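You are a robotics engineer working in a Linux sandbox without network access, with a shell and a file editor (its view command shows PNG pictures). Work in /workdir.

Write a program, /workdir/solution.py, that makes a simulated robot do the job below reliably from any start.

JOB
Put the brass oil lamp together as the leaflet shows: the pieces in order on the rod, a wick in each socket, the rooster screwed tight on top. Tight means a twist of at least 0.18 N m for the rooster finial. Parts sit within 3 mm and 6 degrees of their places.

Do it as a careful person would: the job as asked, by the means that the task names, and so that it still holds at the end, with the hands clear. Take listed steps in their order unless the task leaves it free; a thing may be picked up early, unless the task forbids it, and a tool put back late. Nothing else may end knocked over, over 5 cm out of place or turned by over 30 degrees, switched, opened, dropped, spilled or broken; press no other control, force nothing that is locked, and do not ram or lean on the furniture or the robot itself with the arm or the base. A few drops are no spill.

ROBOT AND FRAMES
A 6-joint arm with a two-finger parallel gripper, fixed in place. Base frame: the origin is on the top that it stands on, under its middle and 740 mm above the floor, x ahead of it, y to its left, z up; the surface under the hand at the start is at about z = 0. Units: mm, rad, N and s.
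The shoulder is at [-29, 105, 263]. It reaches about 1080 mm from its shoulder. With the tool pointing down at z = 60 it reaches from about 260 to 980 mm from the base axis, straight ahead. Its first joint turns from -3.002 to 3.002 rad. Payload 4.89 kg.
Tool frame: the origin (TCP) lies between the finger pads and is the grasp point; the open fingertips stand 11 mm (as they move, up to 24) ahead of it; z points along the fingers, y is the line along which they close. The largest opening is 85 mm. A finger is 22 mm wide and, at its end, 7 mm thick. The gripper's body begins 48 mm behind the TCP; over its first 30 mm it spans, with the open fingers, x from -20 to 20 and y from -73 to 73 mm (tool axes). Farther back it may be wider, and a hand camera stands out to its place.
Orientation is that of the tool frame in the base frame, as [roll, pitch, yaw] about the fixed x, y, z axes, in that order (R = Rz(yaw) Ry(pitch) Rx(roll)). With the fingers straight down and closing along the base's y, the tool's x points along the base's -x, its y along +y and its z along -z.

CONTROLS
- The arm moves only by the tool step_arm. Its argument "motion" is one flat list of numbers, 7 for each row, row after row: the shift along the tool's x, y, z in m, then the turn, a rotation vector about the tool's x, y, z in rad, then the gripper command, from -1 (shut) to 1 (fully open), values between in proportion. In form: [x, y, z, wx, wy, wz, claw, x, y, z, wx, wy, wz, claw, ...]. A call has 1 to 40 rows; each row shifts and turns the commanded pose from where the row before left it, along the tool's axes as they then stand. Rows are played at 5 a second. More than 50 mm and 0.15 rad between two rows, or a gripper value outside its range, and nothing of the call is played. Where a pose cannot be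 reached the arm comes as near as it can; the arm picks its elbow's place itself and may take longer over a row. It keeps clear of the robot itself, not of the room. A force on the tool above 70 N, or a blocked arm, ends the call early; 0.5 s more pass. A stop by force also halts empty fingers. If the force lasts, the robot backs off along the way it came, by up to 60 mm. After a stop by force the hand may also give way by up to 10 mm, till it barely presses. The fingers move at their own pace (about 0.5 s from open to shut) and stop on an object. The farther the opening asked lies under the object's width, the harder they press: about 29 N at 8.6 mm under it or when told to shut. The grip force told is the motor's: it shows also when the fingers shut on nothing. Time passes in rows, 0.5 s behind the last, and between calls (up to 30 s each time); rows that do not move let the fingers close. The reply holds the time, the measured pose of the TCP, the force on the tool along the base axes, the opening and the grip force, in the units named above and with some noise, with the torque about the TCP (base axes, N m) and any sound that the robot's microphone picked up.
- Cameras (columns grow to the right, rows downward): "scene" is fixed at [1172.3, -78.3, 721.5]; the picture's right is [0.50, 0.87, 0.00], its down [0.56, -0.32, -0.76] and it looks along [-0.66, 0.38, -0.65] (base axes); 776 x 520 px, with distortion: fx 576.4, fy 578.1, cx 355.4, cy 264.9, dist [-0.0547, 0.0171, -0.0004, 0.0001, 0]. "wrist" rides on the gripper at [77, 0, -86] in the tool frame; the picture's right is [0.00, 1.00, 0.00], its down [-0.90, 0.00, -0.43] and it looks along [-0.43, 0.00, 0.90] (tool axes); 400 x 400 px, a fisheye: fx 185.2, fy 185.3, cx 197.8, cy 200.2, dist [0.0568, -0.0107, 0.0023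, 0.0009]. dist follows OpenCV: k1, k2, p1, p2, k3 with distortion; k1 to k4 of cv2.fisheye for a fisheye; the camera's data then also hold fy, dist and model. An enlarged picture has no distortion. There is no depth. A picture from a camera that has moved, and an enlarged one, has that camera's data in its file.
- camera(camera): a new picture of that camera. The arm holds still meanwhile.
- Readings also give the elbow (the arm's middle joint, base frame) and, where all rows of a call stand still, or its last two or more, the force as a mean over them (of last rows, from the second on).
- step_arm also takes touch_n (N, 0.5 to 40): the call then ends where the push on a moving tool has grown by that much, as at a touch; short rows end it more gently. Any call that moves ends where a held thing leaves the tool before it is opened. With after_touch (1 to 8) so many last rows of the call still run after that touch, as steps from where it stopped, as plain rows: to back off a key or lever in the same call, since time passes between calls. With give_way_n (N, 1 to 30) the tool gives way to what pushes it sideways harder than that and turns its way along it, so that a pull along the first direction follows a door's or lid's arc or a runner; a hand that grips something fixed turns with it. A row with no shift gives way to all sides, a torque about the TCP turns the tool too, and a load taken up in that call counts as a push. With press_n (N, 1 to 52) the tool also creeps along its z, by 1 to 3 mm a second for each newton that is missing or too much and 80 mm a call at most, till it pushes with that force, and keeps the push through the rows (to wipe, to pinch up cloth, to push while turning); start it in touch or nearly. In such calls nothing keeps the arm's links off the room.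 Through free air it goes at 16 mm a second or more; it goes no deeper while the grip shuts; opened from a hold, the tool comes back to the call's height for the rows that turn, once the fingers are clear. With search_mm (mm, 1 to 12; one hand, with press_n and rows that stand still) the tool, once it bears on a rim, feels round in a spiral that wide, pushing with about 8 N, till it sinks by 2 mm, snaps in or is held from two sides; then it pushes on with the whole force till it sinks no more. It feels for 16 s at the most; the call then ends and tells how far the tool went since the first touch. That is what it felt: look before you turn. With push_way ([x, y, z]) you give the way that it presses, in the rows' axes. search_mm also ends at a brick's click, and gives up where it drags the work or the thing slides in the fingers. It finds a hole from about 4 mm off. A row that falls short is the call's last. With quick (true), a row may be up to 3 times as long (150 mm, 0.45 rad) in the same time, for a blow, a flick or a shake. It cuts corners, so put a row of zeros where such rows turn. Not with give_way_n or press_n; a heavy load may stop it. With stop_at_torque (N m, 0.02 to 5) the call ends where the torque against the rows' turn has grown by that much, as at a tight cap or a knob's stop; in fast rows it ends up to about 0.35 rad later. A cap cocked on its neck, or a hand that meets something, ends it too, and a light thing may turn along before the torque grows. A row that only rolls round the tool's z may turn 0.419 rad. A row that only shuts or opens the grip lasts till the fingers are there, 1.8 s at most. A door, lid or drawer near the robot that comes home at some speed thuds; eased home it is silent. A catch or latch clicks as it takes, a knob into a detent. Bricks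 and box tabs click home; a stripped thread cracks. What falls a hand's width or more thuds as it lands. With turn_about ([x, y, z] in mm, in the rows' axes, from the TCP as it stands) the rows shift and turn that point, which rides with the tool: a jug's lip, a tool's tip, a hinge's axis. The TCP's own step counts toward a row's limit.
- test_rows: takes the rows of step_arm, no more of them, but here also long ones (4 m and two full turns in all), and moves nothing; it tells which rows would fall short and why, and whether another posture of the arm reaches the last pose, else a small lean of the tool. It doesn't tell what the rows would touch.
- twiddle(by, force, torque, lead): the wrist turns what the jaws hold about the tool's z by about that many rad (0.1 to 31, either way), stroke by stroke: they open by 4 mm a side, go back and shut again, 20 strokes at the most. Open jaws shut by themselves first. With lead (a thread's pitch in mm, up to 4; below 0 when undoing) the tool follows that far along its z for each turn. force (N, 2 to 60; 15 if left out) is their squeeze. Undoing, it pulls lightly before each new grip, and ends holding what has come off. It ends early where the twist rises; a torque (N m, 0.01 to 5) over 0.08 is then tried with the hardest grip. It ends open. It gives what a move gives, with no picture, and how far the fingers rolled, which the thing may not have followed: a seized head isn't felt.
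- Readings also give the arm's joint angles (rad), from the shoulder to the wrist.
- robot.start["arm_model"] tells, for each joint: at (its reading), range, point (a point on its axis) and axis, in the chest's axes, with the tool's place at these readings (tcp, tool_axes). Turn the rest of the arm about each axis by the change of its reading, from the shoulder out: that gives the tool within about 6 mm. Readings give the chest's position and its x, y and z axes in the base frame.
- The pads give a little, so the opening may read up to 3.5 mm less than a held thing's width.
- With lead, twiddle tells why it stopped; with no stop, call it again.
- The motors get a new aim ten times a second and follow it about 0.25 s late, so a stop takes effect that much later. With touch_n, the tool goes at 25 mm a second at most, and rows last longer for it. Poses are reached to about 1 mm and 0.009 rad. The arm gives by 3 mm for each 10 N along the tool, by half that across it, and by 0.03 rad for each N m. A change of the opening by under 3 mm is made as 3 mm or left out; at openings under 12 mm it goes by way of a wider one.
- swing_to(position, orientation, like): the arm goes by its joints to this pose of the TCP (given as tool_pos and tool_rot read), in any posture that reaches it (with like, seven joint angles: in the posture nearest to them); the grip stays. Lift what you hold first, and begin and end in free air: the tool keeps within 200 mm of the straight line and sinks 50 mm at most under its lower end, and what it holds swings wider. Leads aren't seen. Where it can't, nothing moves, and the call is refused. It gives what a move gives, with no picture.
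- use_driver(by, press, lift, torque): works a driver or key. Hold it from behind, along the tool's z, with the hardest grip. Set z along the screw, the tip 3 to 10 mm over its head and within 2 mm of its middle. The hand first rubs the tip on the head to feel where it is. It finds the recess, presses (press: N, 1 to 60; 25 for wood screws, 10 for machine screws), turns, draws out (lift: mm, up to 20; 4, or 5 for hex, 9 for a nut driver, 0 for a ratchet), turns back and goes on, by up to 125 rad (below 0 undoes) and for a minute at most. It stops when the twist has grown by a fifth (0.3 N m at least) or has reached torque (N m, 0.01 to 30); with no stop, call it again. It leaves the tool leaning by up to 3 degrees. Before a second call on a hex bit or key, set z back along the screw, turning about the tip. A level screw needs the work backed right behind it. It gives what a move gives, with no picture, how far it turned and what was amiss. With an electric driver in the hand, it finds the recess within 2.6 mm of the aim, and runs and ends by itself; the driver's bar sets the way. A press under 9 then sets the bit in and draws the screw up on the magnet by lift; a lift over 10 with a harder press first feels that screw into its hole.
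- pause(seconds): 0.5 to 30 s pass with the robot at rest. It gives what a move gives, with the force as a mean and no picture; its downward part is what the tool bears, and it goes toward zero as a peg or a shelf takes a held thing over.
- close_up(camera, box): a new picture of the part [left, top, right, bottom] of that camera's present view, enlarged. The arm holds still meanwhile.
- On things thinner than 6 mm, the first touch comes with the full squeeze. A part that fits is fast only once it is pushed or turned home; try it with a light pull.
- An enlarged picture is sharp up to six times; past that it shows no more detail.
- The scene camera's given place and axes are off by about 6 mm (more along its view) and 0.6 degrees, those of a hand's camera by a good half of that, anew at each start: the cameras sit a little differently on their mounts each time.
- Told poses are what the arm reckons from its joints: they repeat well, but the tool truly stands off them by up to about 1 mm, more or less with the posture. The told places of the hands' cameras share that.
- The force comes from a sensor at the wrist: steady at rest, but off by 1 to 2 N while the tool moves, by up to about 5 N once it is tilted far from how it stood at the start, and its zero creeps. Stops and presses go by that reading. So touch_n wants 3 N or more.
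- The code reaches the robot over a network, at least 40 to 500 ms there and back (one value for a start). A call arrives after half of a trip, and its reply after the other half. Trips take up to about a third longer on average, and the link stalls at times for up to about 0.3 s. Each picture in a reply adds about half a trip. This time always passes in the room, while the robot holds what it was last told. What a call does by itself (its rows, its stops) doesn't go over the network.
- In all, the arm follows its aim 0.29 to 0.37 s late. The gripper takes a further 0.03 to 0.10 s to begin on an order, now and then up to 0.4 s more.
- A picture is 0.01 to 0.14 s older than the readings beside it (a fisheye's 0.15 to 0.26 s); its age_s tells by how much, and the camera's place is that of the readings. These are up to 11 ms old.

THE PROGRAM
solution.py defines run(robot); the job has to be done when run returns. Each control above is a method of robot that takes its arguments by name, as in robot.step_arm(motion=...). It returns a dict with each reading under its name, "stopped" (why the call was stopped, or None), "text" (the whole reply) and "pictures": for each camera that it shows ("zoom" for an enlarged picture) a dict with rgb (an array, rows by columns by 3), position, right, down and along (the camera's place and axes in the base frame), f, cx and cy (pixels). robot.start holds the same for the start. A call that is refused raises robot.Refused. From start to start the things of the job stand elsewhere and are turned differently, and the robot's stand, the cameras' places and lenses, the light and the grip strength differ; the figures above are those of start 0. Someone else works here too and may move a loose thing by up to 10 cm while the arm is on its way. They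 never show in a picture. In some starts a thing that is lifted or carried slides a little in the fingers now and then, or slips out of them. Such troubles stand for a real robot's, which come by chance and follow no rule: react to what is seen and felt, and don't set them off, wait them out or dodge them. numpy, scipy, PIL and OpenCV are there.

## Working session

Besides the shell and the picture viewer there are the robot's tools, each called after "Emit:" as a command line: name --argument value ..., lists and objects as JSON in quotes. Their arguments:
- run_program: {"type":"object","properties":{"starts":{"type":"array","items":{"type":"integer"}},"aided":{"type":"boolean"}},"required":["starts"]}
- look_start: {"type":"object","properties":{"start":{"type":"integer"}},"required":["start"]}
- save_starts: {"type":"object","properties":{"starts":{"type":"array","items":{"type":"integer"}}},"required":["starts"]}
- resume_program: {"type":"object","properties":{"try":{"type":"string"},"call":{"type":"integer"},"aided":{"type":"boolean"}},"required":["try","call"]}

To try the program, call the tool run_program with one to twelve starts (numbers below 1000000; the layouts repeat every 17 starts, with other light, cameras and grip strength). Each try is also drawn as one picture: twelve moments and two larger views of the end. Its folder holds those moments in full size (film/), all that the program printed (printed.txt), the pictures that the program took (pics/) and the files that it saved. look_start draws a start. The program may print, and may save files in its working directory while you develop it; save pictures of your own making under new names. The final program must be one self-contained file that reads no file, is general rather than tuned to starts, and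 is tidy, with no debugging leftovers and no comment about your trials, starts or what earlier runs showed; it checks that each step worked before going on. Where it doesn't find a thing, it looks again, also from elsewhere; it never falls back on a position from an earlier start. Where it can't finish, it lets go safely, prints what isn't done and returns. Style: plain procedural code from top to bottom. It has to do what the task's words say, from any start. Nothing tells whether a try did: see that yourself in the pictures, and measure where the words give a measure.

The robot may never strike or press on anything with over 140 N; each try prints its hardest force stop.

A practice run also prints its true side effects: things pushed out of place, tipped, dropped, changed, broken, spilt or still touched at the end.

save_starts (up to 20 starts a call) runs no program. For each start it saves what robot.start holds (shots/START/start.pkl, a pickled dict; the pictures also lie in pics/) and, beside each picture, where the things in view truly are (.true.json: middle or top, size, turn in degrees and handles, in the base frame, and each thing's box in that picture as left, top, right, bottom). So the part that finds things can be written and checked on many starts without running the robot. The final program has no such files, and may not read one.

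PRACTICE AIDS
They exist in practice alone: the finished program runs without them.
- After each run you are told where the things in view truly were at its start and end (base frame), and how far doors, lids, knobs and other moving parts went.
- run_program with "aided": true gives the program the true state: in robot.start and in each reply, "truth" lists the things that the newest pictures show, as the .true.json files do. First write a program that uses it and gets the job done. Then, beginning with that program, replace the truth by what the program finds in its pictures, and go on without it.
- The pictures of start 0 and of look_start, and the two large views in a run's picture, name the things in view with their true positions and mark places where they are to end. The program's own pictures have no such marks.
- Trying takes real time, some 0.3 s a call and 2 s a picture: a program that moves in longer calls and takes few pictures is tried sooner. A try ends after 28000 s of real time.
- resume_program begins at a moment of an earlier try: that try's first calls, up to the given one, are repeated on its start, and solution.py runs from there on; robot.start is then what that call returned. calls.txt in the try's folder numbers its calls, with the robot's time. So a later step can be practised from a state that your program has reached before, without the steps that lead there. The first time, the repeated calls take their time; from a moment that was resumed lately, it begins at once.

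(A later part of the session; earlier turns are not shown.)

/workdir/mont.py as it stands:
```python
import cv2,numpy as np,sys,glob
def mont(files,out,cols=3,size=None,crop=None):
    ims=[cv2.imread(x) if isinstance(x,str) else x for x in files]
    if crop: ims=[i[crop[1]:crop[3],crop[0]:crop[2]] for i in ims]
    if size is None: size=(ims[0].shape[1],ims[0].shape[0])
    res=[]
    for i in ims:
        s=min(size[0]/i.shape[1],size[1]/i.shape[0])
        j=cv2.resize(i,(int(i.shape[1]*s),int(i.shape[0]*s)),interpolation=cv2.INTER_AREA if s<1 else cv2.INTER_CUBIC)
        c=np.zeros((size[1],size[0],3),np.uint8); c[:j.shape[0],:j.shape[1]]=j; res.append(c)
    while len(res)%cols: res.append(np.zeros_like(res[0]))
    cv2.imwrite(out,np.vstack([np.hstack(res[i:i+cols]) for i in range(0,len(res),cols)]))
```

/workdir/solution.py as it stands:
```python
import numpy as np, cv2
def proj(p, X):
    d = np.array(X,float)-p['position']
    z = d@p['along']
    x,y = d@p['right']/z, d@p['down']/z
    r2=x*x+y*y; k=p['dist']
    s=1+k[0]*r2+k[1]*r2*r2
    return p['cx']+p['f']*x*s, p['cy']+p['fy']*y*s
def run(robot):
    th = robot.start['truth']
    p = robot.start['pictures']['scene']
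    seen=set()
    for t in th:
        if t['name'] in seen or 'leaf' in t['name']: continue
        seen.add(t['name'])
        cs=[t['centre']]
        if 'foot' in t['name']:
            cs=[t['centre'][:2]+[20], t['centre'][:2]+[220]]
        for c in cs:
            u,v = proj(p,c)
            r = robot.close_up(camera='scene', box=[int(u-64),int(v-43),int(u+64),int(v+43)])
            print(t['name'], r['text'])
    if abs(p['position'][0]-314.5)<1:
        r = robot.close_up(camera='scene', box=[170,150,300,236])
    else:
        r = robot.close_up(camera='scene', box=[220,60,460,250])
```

View /workdir/v/a.png

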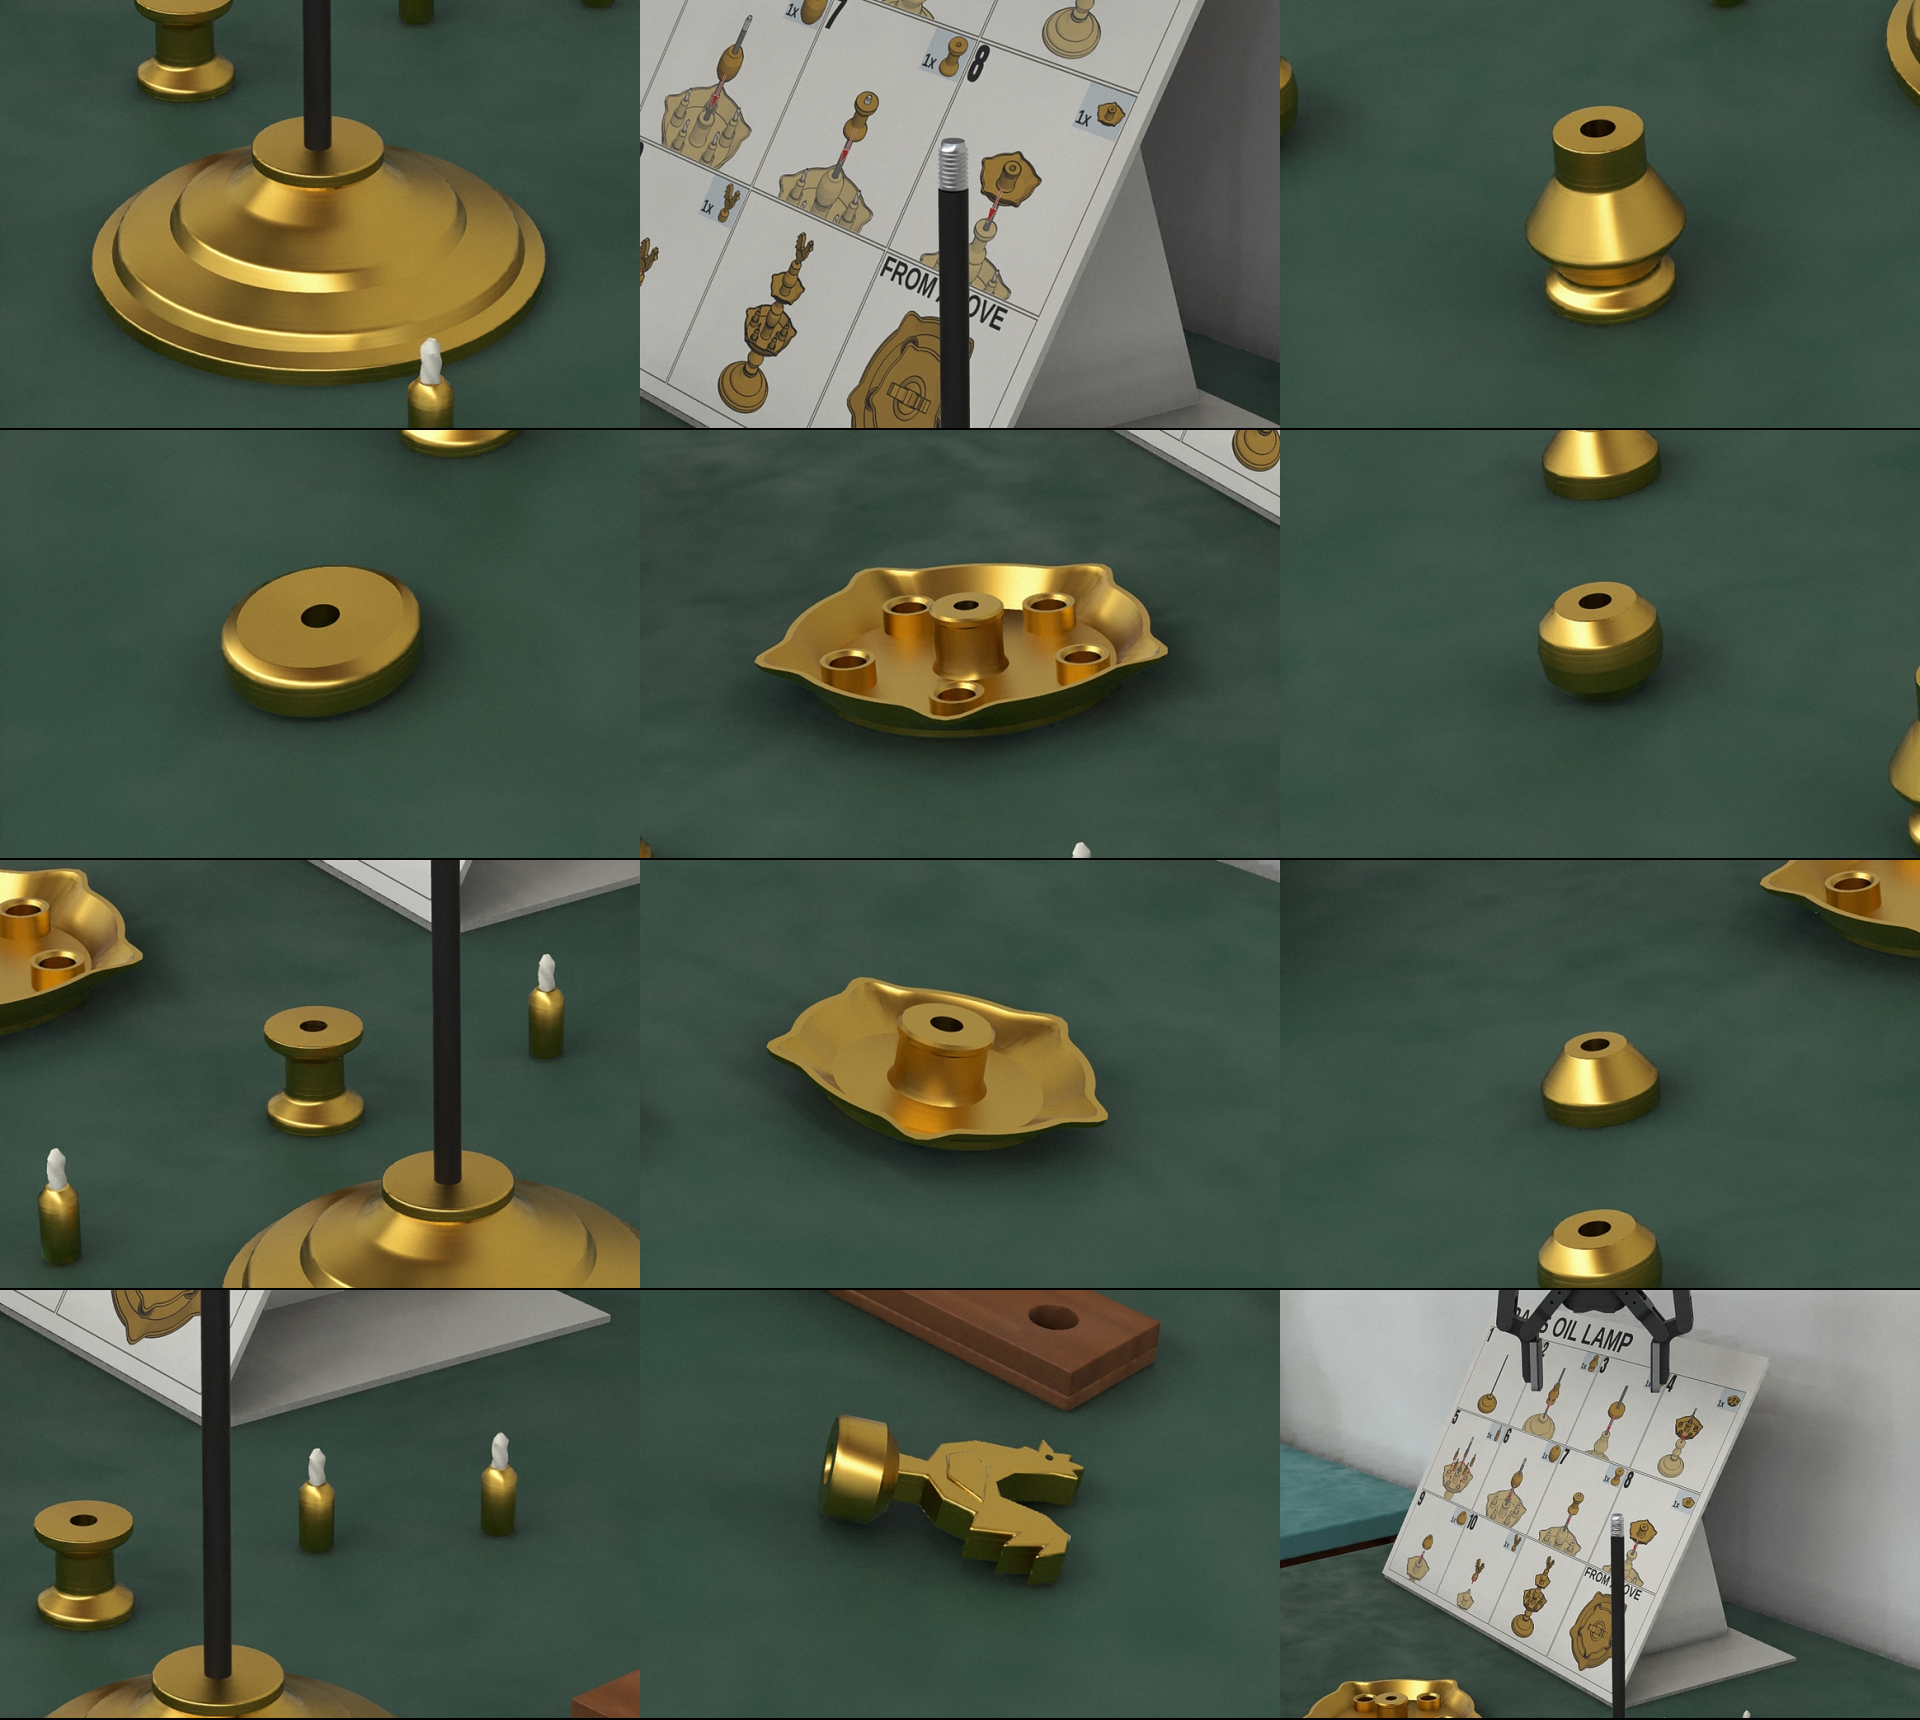

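View /workdir/v/b.png

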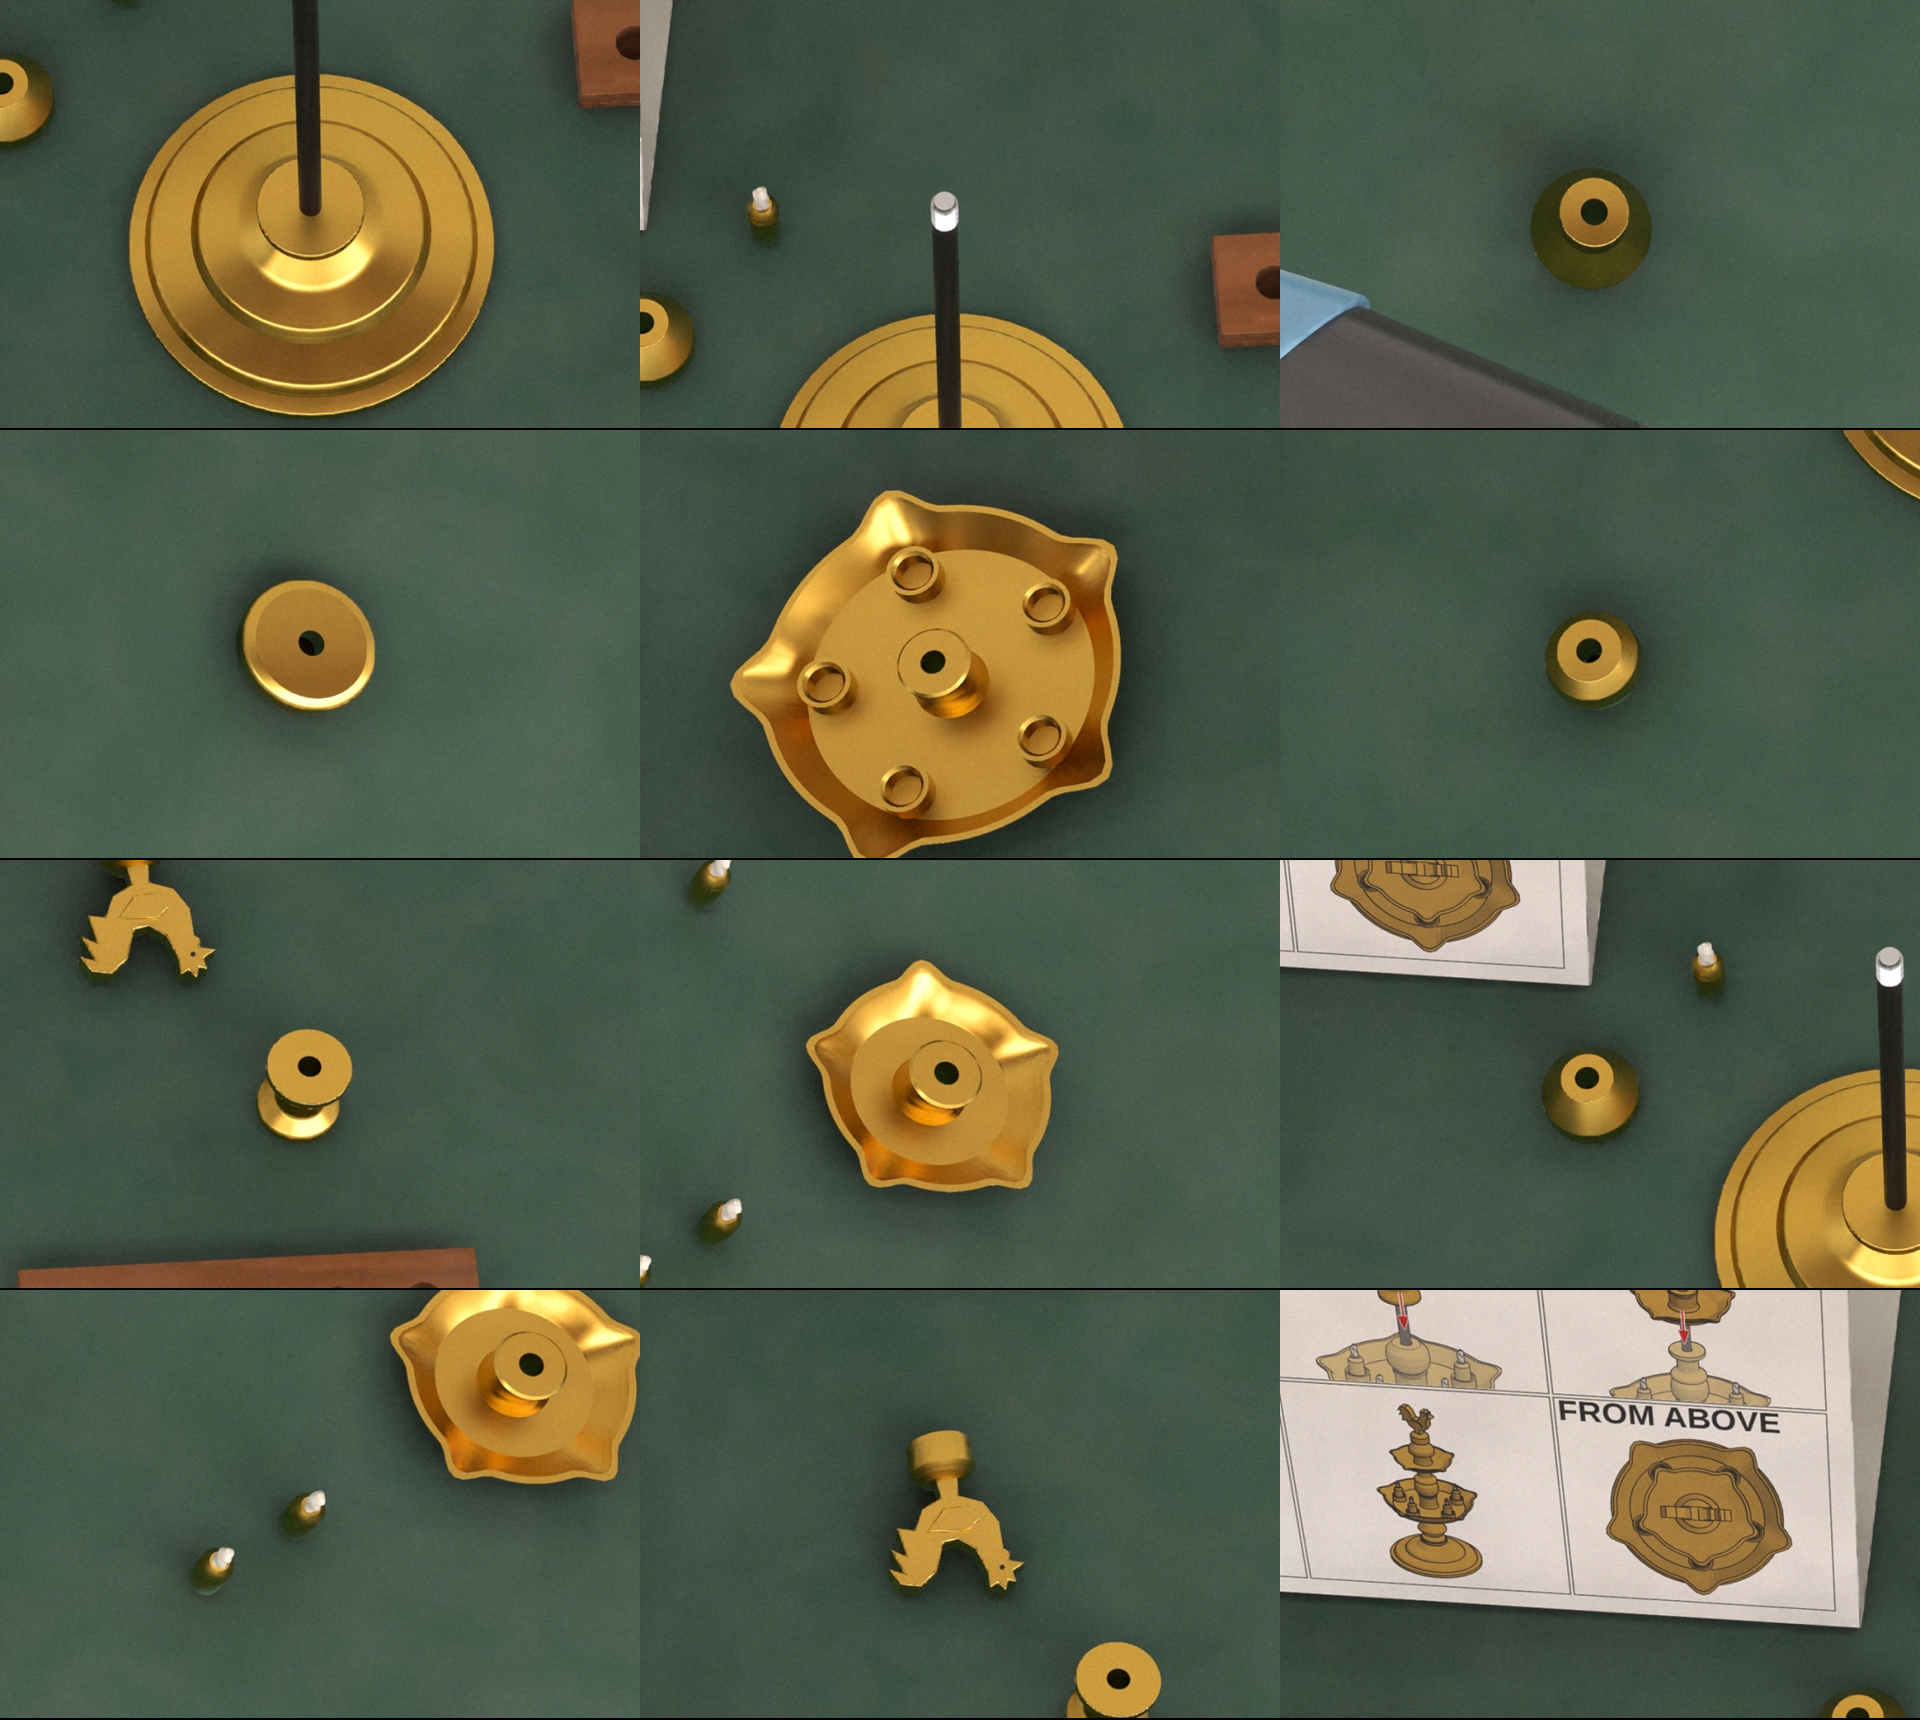

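```bash
cd /workdir; cat > base0.py <<'EOF'
import numpy as np, cv2, pickle
from scipy.spatial.transform import Rotation as Rot

def pose_of(r):
    return np.array(r['tool_pos'],float), Rot.from_euler('xyz', r['tool_rot']).as_matrix()
def tool_R(az, tilt=0.0):
    """tool x points along azimuth az when tilt=0; tilt>0 lowers the camera side."""
    x=np.array([np.cos(az),np.sin(az),0]); z=np.array([0,0,-1.]); y=np.cross(z,x)
    return np.column_stack([x,y,z])@Rot.from_rotvec([0,-tilt,0]).as_matrix()
def rows_to(p0,R0,p1,R1,g,step=40,turn=0.13):
    rv=Rot.from_matrix(R0.T@R1).as_rotvec()
    n=int(max(1,np.ceil(np.linalg.norm(p1-p0)/step),np.ceil(np.linalg.norm(rv)/turn)))
    rows=[];R=R0
    for i in range(n):
        rows+= list(R.T@(p1-p0)/n/1000)+list(rv/n)+[g]
        R=R@Rot.from_rotvec(rv/n).as_matrix()
    return [float(v) for v in rows]
def proj(p, X):
    d = np.array(X,float)-p['position']
    z = d@p['along']
    x,y = d@p['right']/z, d@p['down']/z
    r2=x*x+y*y; k=p.get('dist')
    if k is None: s=1
    elif p['model']=='fisheye':
        r=np.sqrt(r2); t=np.arctan(r); s=t*(1+k[0]*t**2+k[1]*t**4+k[2]*t**6+k[3]*t**8)/np.maximum(r,1e-9)
    else: s=1+k[0]*r2+k[1]*r2*r2
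    return p['cx']+p['f']*x*s, p['cy']+p.get('fy',p['f'])*y*s
EOF
cat base0.py > solution.py; cat >> solution.py <<'EOF'
def run(robot):
    r=robot.start; sc=r['pictures']['scene']
    out=[]
    def go(p,R,g):
        nonlocal r
        p0,R0=pose_of(r)
        r=robot.step_arm(motion=rows_to(p0,R0,np.array(p,float),R,g))
        print(r['text'], list(r['pictures']), [k for k in r])
    def snap(dz,h):
        u,v=proj(sc,np.array(r['tool_pos'])+[0,0,dz])
        z=robot.close_up(camera='scene',box=[int(u-1.5*h),int(v-h),int(u+1.5*h),int(v+h)])
        out.append((z['pictures']['zoom'],pose_of(r),r['gripper_width'],r['joint angles']))
    go([-87,537,330],tool_R(np.pi),1)
    go([520,600,330],tool_R(-np.pi/2),1)
    go([520,600,130],tool_R(-np.pi/2),1)
    snap(110,150); snap(50,90)
    go([520,600,130],tool_R(np.pi),1)
    snap(50,90)
    for g in (0.0,-0.5,-1):
        go([520,600,130],tool_R(np.pi),g); snap(40,90)
    go([520,600,130],tool_R(-np.pi/2),-1)
    snap(50,90)
    w=robot.camera(camera='wrist'); print(w['text'],[k for k in w])
    for box in ([150,150,250,250],[100,200,300,400],[0,0,100,100]):
        z=robot.close_up(camera='wrist',box=box)
        print(z['text'],{k:(v if k!='rgb' else v.shape) for k,v in z['pictures']['zoom'].items()})
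    print({k:(v if k!='rgb' else v.shape) for k,v in w['pictures']['wrist'].items()})
    pickle.dump(out,open('grip.pkl','wb'))
EOF
```

```text
(no output)
```

Emit:
run_program --starts '[16]'

```text
start 16: the program ran to its end; ended at 26 s after 19 calls; force stops 0; side effects: none; picture: runs/004_start16/film.png
truly, at the start (base frame, mm): oil lamp foot middle [230.0, 580.0, 119.0], turned 46.0 degrees; tall baluster middle [367.0, 461.0, 24.0], turned -143.0 degrees; flat lamp collar middle [467.0, 452.0, 7.0], turned -169.0 degrees; large oil dish middle [16.0, 379.0, 14.0], turned 25.0 degrees; ball bead middle [301.0, 342.0, 13.0], turned -28.0 degrees; waisted baluster middle [112.0, 527.0, 16.0], turned -75.0 degrees; small oil dish middle [255.0, 922.0, 12.0], turned 140.0 degrees; cone bead middle [178.0, 301.0, 10.0], turned 31.0 degrees; lamp wick middle [60.0, 599.0, 18.0], turned 139.0 degrees; lamp wick middle [42.0, 660.0, 18.0], turned 46.0 degrees; lamp wick middle [212.0, 463.0, 18.0], turned 33.0 degrees; lamp wick middle [329.0, 618.0, 18.0], turned -159.0 degrees; lamp wick middle [541.0, 739.0, 18.0], turned -142.0 degrees; rooster finial middle [363.0, 766.0, 10.0], turned 176.0 degrees; lamp leaflet middle [-258.0, 496.0, 133.0], turned 39.0 degrees
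truly, at the end (base frame, mm): oil lamp foot middle [230.0, 580.0, 119.0], turned 46.0 degrees; tall baluster middle [367.0, 461.0, 24.0], turned -143.0 degrees; flat lamp collar middle [467.0, 452.0, 7.0], turned -169.0 degrees; large oil dish middle [16.0, 379.0, 14.0], turned 25.0 degrees; ball bead middle [301.0, 342.0, 13.0], turned -28.0 degrees; waisted baluster middle [112.0, 527.0, 16.0], turned -75.0 degrees; small oil dish middle [255.0, 922.0, 12.0], turned 140.0 degrees; cone bead middle [178.0, 301.0, 10.0], turned 31.0 degrees; lamp wick middle [60.0, 599.0, 18.0], turned 139.0 degrees; lamp wick middle [42.0, 660.0, 18.0], turned 46.0 degrees; lamp wick middle [212.0, 463.0, 18.0], turned 33.0 degrees; lamp wick middle [329.0, 618.0, 18.0], turned -159.0 degrees; lamp wick middle [541.0, 739.0, 18.0], turned -142.0 degrees; rooster finial middle [363.0, 766.0, 10.0], turned 176.0 degrees; wick rack middle [233.0, 757.0, 7.0], turned 45.0 degrees
.02]
gripper_width: 0.0
finger_force: 17.5
joint angles: [0.74, 0.787, 0.0, 1.295, 2.084, 1.573, 0.747]
elbow: [277.0, 208.2, 563.2]
joints allow a turn about the tool's z of: [2.269, -3.665]
chest position: [0.1, 0.0, 263.0]
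chest axes: [[1.0, 0.0, 0.0], [0.0, 1.0, 0.0], [0.0, 0.0, 1.0]] [] ['stopped', 'text', 'time_s', 'tool_pos', 'tool_rot', 'contact_force', 'wrist_torque', 'gripper_width', 'finger_force', 'joint angles', 'elbow', "joints allow a turn about the tool's z of", 'chest position', 'chest axes', 'pictures']
time_s: 23.0
tool_pos: [520.5, 599.8, 129.6]
tool_rot: [3.138, 0.003, -1.568]
contact_force: [-0.6, 0.2, 0.0]
wrist_torque: [-0.02, -0.07, 0.01]
gripper_width: 0.0
finger_force: 17.7
joint angles: [0.737, 0.789, 0.0, 1.29, 2.079, 1.566, -0.838]
elbow: [279.1, 208.0, 561.9]
joints allow a turn about the tool's z of: [3.84, -2.094]
chest position: [0.1, 0.0, 263.0]
chest axes: [[1.0, 0.0, 0.0], [0.0, 1.0, 0.0], [0.0, 0.0, 1.0]] [] ['stopped', 'text', 'time_s', 'tool_pos', 'tool_rot', 'contact_force', 'wrist_torque', 'gripper_width', 'finger_force', 'joint angles', 'elbow', "joints allow a turn about the tool's z of", 'chest position', 'chest axes', 'pictures']
taken ['stopped', 'text', 'taken', 'pictures']
3.83 times; it has an f, cx and cy of its own {'position': array([520.5, 523.5, 215.4]), 'right': array([-1.    , -0.0013,  0.0037]), 'down': array([4.000e-04, 9.016e-01, 4.325e-01]), 'along': array([-0.004 ,  0.4325, -0.9016]), 'f': 709.8, 'cx': 190.8, 'cy': 200.5, 'age_s': 0.228, 'rgb': (400, 400, 3)}
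0.50 times; it has an f, cx and cy of its own {'position': array([520.5, 523.5, 215.4]), 'right': array([-1.    , -0.0013,  0.0037]), 'down': array([4.000e-04, 9.016e-01, 4.325e-01]), 'along': array([-0.004 ,  0.4325, -0.9016]), 'f': 93.2, 'cx': 199.8, 'cy': 199.8, 'age_s': 0.226, 'rgb': (400, 400, 3)}
1.43 times; it has an f, cx and cy of its own {'position': array([520.5, 523.5, 215.4]), 'right': array([-1.    , -0.0013,  0.0037]), 'down': array([4.000e-04, 9.016e-01, 4.325e-01]), 'along': array([-0.004 ,  0.4325, -0.9016]), 'f': 264.4, 'cx': 566.9, 'cy': 566.9, 'age_s': 0.247, 'rgb': (400, 400, 3)}
{'position': array([520.5, 523.5, 215.4]), 'right': array([-1.    , -0.0014,  0.0037]), 'down': array([4.000e-04, 9.016e-01, 4.325e-01]), 'along': array([-0.004 ,  0.4325, -0.9016]), 'f': 185.2, 'cx': 197.8, 'cy': 200.2, 'fy': 185.3, 'dist': array([ 0.0568, -0.0107,  0.0023,  0.0009]), 'model': 'fisheye', 'age_s': 0.237, 'rgb': (400, 400, 3)}
```

```bash
cd /workdir; ls runs/004_start16 runs/004_start16/pics; cat > rect.py <<'EOF'
import numpy as np, cv2
from base0 import proj
def rect(p,O,ex,ey,xr,yr,s=4,grid=20,img=None):
    xs=np.arange(xr[0],xr[1],1/s); ys=np.arange(yr[0],yr[1],1/s)
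    X,Y=np.meshgrid(xs,ys)
    P=np.array(O)+X[...,None]*ex+Y[...,None]*ey
    u,v=proj(p,P)
    im=cv2.remap(np.ascontiguousarray((p['rgb'] if img is None else img)[...,::-1]),u.astype('f4'),v.astype('f4'),cv2.INTER_CUBIC)
    if grid:
        o=im.copy()
        for x in range(int(np.ceil(xr[0]/grid))*grid,xr[1],grid):
            c=int((x-xr[0])*s); cv2.line(o,(c,0),(c,im.shape[0]),(0,255,255),1)
        for y in range(int(np.ceil(yr[0]/grid))*grid,yr[1],grid):
            c=int((y-yr[0])*s); cv2.line(o,(0,c),(im.shape[1],c),(0,255,255),1)
        im=cv2.addWeighted(o,0.3,im,0.7,0)
        for x in range(int(np.ceil(xr[0]/grid))*grid,xr[1],grid):
            cv2.putText(im,str(x),(int((x-xr[0])*s)-8,12),0,0.4,(0,0,255),1)
        for y in range(int(np.ceil(yr[0]/grid))*grid,yr[1],grid):
            cv2.putText(im,str(y),(0,int((y-yr[0])*s)+4),0,0.4,(0,0,255),1)
    return im
EOF
python3 -c "
from rect import *; from mont import *
import pickle
o=pickle.load(open('runs/004_start16/grip.pkl','rb'))
g=lambda im:(255*(im/255.)**0.6).astype('u1')
ims=[]
for i,ax in ((1,0),(2,1),(3,1),(4,1),(5,1),(6,0)):
    p,(t,R),w,q=o[i]; print(w)
    ims.append(g(rect(p,t,R[:,ax]*(-1 if ax==0 else 1),R[:,2],(-130,110),(-170,40),2.6)))
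mont(ims,'v/a.png',3)
"
```

```text
runs/004_start16:
calls.txt
film
film.png
grip.pkl
pics
printed.txt
solution.py

runs/004_start16/pics:
000_scene.json
000_scene.png
000_wrist.json
000_wrist.png
005_zoom.json
005_zoom.png
006_zoom.json
006_zoom.png
009_zoom.json
009_zoom.png
011_zoom.json
011_zoom.png
013_zoom.json
013_zoom.png
016_zoom.json
016_zoom.png
018_zoom.json
018_zoom.png
019_wrist.json
019_wrist.png
021_zoom.json
021_zoom.png
022_zoom.json
022_zoom.png
023_zoom.json
023_zoom.png
85.2
85.2
42.4
21.2
0.0
0.0
```

View /workdir/v/a.png

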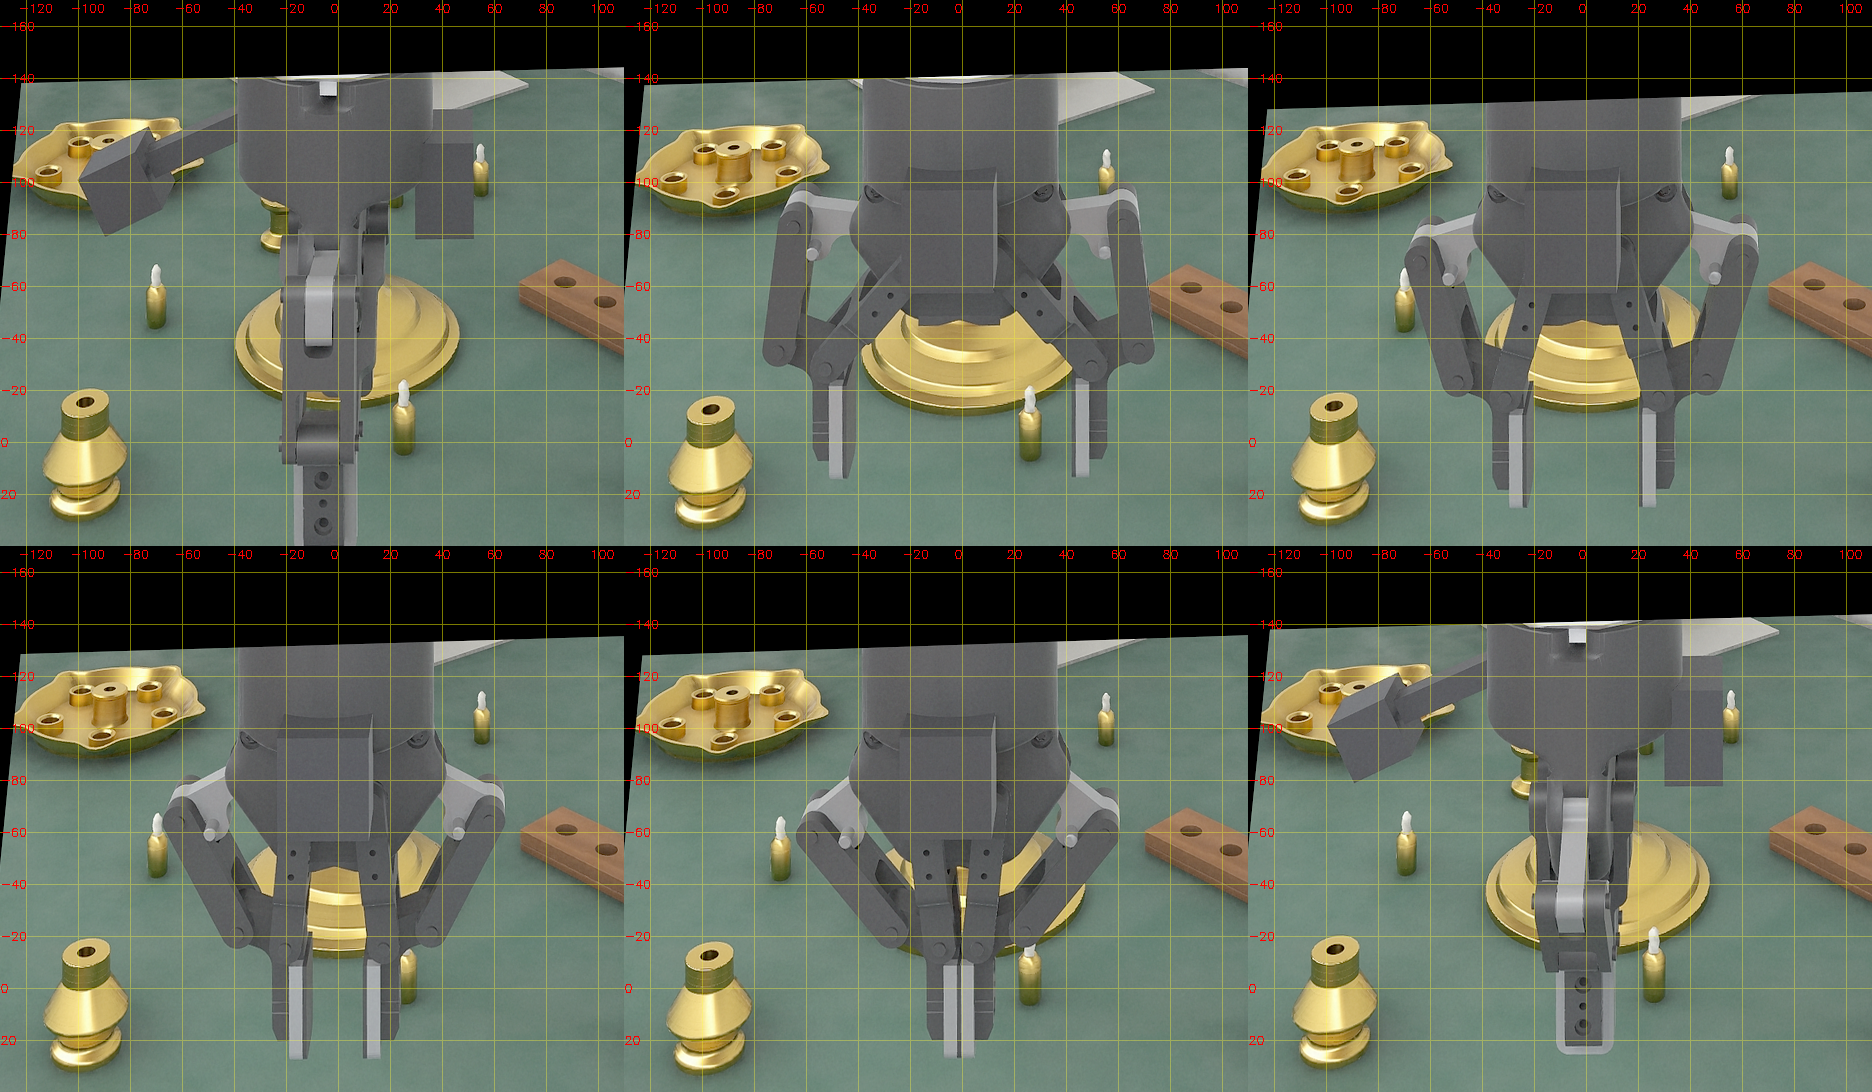

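```bash
cd /workdir; python3 -c "
from rect import *; from mont import *
import pickle
ims=[cv2.imread(f'runs/004_start16/pics/{n}.png') for n in ('019_wrist','021_zoom','022_zoom','023_zoom')]
for s in (0,9,13,14):
    p=pickle.load(open(f'shots/{s}/start.pkl','rb'))['pictures']['scene']
    ims.append(rect(p,[0,0,100],np.array([1.,0,0]),np.array([0,-1.,0]),(-300,300),(-300,300),0.667,100))
mont(ims,'v/a.png',4)
"
```

```text
(no output)
```

View /workdir/v/a.png

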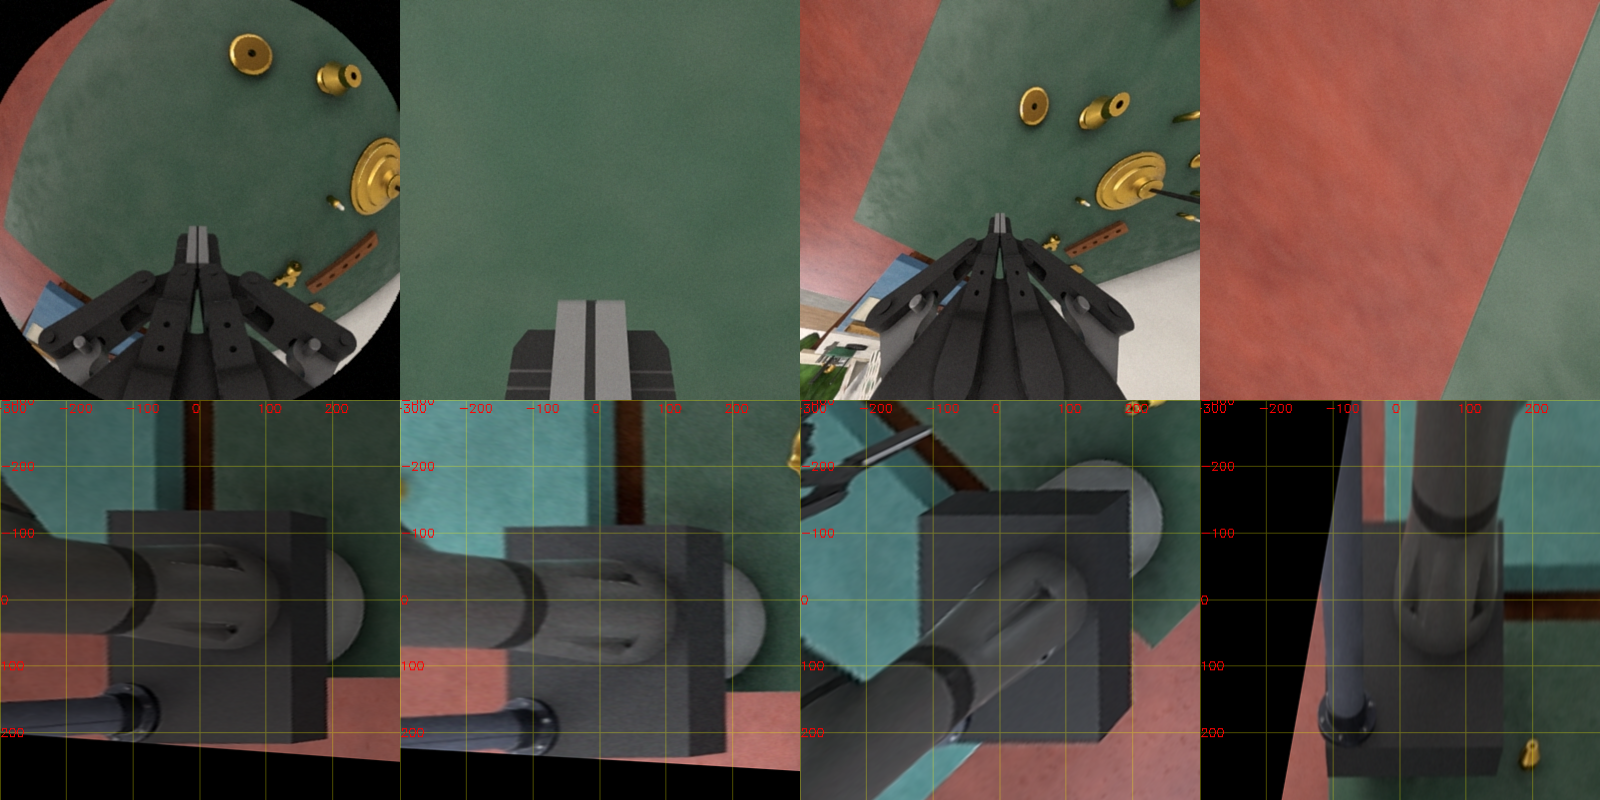

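```bash
cd /workdir
cat > kin.py <<'EOF'
import numpy as np
from scipy.spatial.transform import Rotation
UP=np.array([0.,0,1])
BASE_AXIS=np.array([60.,0]); SHOULDER_Z=263.; UPPER=425.; FORE=392.; SIDE=134.; WRIST=100.; HAND=242.
def wrap(a): return (a+np.pi)%(2*np.pi)-np.pi
def tool_axes(az,tilt):
    az,tilt=np.broadcast_arrays(az,tilt)
    h=np.stack([np.cos(az),np.sin(az),0*az],-1); s=np.sin(tilt)[...,None]; c=np.cos(tilt)[...,None]
    x=h*c-UP*s; z=-h*s-UP*c
    return np.stack([x,np.cross(z,x),z],-1)
def ik(poses):
    poses=np.atleast_2d(poses); R=tool_axes(poses[:,3],poses[:,4]); z=R[:,:,2]
    W=poses[:,:3]-HAND*z
    rel=W[:,:2]-BASE_AXIS; rho=np.maximum(np.hypot(*rel.T),SIDE+1)
    q1=np.arctan2(rel[:,1],rel[:,0])-np.arcsin(SIDE/rho)
    a=np.stack([np.cos(q1),np.sin(q1),0*q1],-1); n=np.cross(UP,a)
    d=np.cross(z,n); d/=np.linalg.norm(d,axis=1)[:,None]
    q5=np.arccos((z*n).sum(1))
    W2=W-WRIST*d
    out=((W2[:,:2]-BASE_AXIS)*a[:,:2]).sum(1); up=W2[:,2]-SHOULDER_Z
    q3=np.arccos(np.clip((out**2+up**2-UPPER**2-FORE**2)/(2*UPPER*FORE),-1,1))
    q2=np.arctan2(out,up)-np.arctan2(FORE*np.sin(q3),UPPER+FORE*np.cos(q3))
    q4=q2+q3+np.arctan2(d[:,2],(d*a).sum(1))
    q6=np.arctan2(-(R[:,:,0]*np.cross(z,d)).sum(1),-(R[:,:,0]*d).sum(1))
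    return np.stack([q1,q2,q3,q4,q5,q6],1)
EOF
python3 -c "
from kin import *
import pickle
np.set_printoptions(precision=3,suppress=True,linewidth=150)
for s in range(17):
    d=pickle.load(open(f'shots/{s}/start.pkl','rb'))
    R=Rotation.from_euler('xyz',d['tool_rot']).as_matrix()
    q=ik(np.r_[d['tool_pos'],np.arctan2(R[1,0],R[0,0]),0])[0]
    m=d['arm_model']
    print(s,q-np.delete(d['joint angles'],2), m['point'][0], m['range']==pickle.load(open('shots/0/start.pkl','rb'))['arm_model']['range'])
"
```

```text
0 [ 0.     0.001  0.     0.001 -0.    -0.   ] [60.0, 0.0, 0.0] True
1 [-0.     0.001 -0.     0.    -0.     0.001] [60.0, 0.0, 0.0] True
2 [ 0.001  0.001 -0.001 -0.    -0.    -0.001] [60.0, 0.0, 0.0] True
3 [ 0.     0.     0.001 -0.001 -0.    -0.001] [60.0, 0.0, 0.0] True
4 [-0.001  0.    -0.001  0.001  0.002 -0.   ] [60.0, 0.0, 0.0] True
5 [ 0.001  0.001 -0.    -0.    -0.     0.001] [60.0, 0.0, 0.0] True
6 [ 0.001 -0.001  0.001  0.001 -0.    -0.001] [60.0, 0.0, 0.0] True
7 [ 0.001 -0.001 -0.001 -0.    -0.     0.001] [60.0, 0.0, 0.0] True
8 [-0.001  0.001 -0.002 -0.005 -0.002  0.   ] [60.0, 0.0, 0.0] True
9 [-0.     0.001 -0.001  0.     0.002  0.002] [60.0, 0.0, 0.0] True
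10 [ 0.     0.001 -0.002 -0.001 -0.    -0.   ] [60.0, 0.0, 0.0] True
11 [-0.    -0.001  0.     0.001 -0.    -0.   ] [60.0, 0.0, 0.0] True
12 [ 0.     0.    -0.002 -0.002 -0.    -0.   ] [60.0, 0.0, 0.0] True
13 [ 0.001  0.001  0.    -0.001 -0.     0.   ] [60.0, 0.0, 0.0] True
14 [ 0.    -0.     0.001  0.001 -0.     0.001] [60.0, 0.0, 0.0] True
15 [-0.     0.    -0.001 -0.001 -0.     0.   ] [60.0, 0.0, 0.0] True
16 [ 0.001 -0.001  0.    -0.    -0.     0.001] [60.0, 0.0, 0.0] True
```

```bash
cd /workdir; cat base0.py > solution.py; cat >> solution.py <<'EOF'
def run(robot):
    np.set_printoptions(precision=3,suppress=True,linewidth=150)
    r=robot.start
    def show(n):
        print(n,r['time_s'],r['tool_pos'],r['tool_rot'],r['contact_force'],r['wrist_torque'],r['gripper_width'],r['finger_force'],r['joint angles'])
    def go(p,R,g):
        nonlocal r
        p0,R0=pose_of(r)
        r=robot.step_arm(motion=rows_to(p0,R0,np.array(p,float),R,g)); show('go')
    def raw(m,**k):
        nonlocal r
        r=robot.step_arm(motion=m,**k); show(str(m[:7]))
    go([-87,537,330],tool_R(np.pi),1)
    go([560,560,330],tool_R(-2.4),1)
    go([560,560,150],tool_R(-2.4,0.66),1)
    print(Rot.from_matrix(tool_R(-2.4,0.66)).as_euler('xyz'))
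    for i in range(3): raw([0,0,0,0,0,0,1])
    r=robot.pause(seconds=1); show('pause')
    for i in range(3): go([560,560,150],tool_R(-2.4,0.66),1)
    for i in range(5): raw([0,0.0002,0,0,0,0,1])
    for i in range(5): raw([0,-0.0002,0,0,0,0,1])
    for i in range(3): raw([0,0.01,0,0,0,0,1])
    for i in range(3): raw([0,-0.01,0,0,0,0,1])
    for i in range(2):
        raw([0,0.04,0,0,0,0,1,0,0,0,0,0,0,1,0,0,0,0,0,0,1]);raw([0,-0.04,0,0,0,0,1,0,0,0,0,0,0,1,0,0,0,0,0,0,1])
    print(r['text'])
    print(robot.test_rows(motion=[0,0,0.5,0,0,0,1]))
    go([560,560,150],tool_R(-2.4,0.0),1)
    for g in (1,0.5,0,-0.3,-0.6,-1):
        raw([0,0,0,0,0,0,g]*3)
        z=robot.close_up(camera='wrist',box=[110,170,290,300] if g>-0.1 else [160,195,240,275])
        z=robot.close_up(camera='wrist',box=[int(165-g*37-37),195,int(232-g*37-37),262])
EOF
```

```text
(no output)
```

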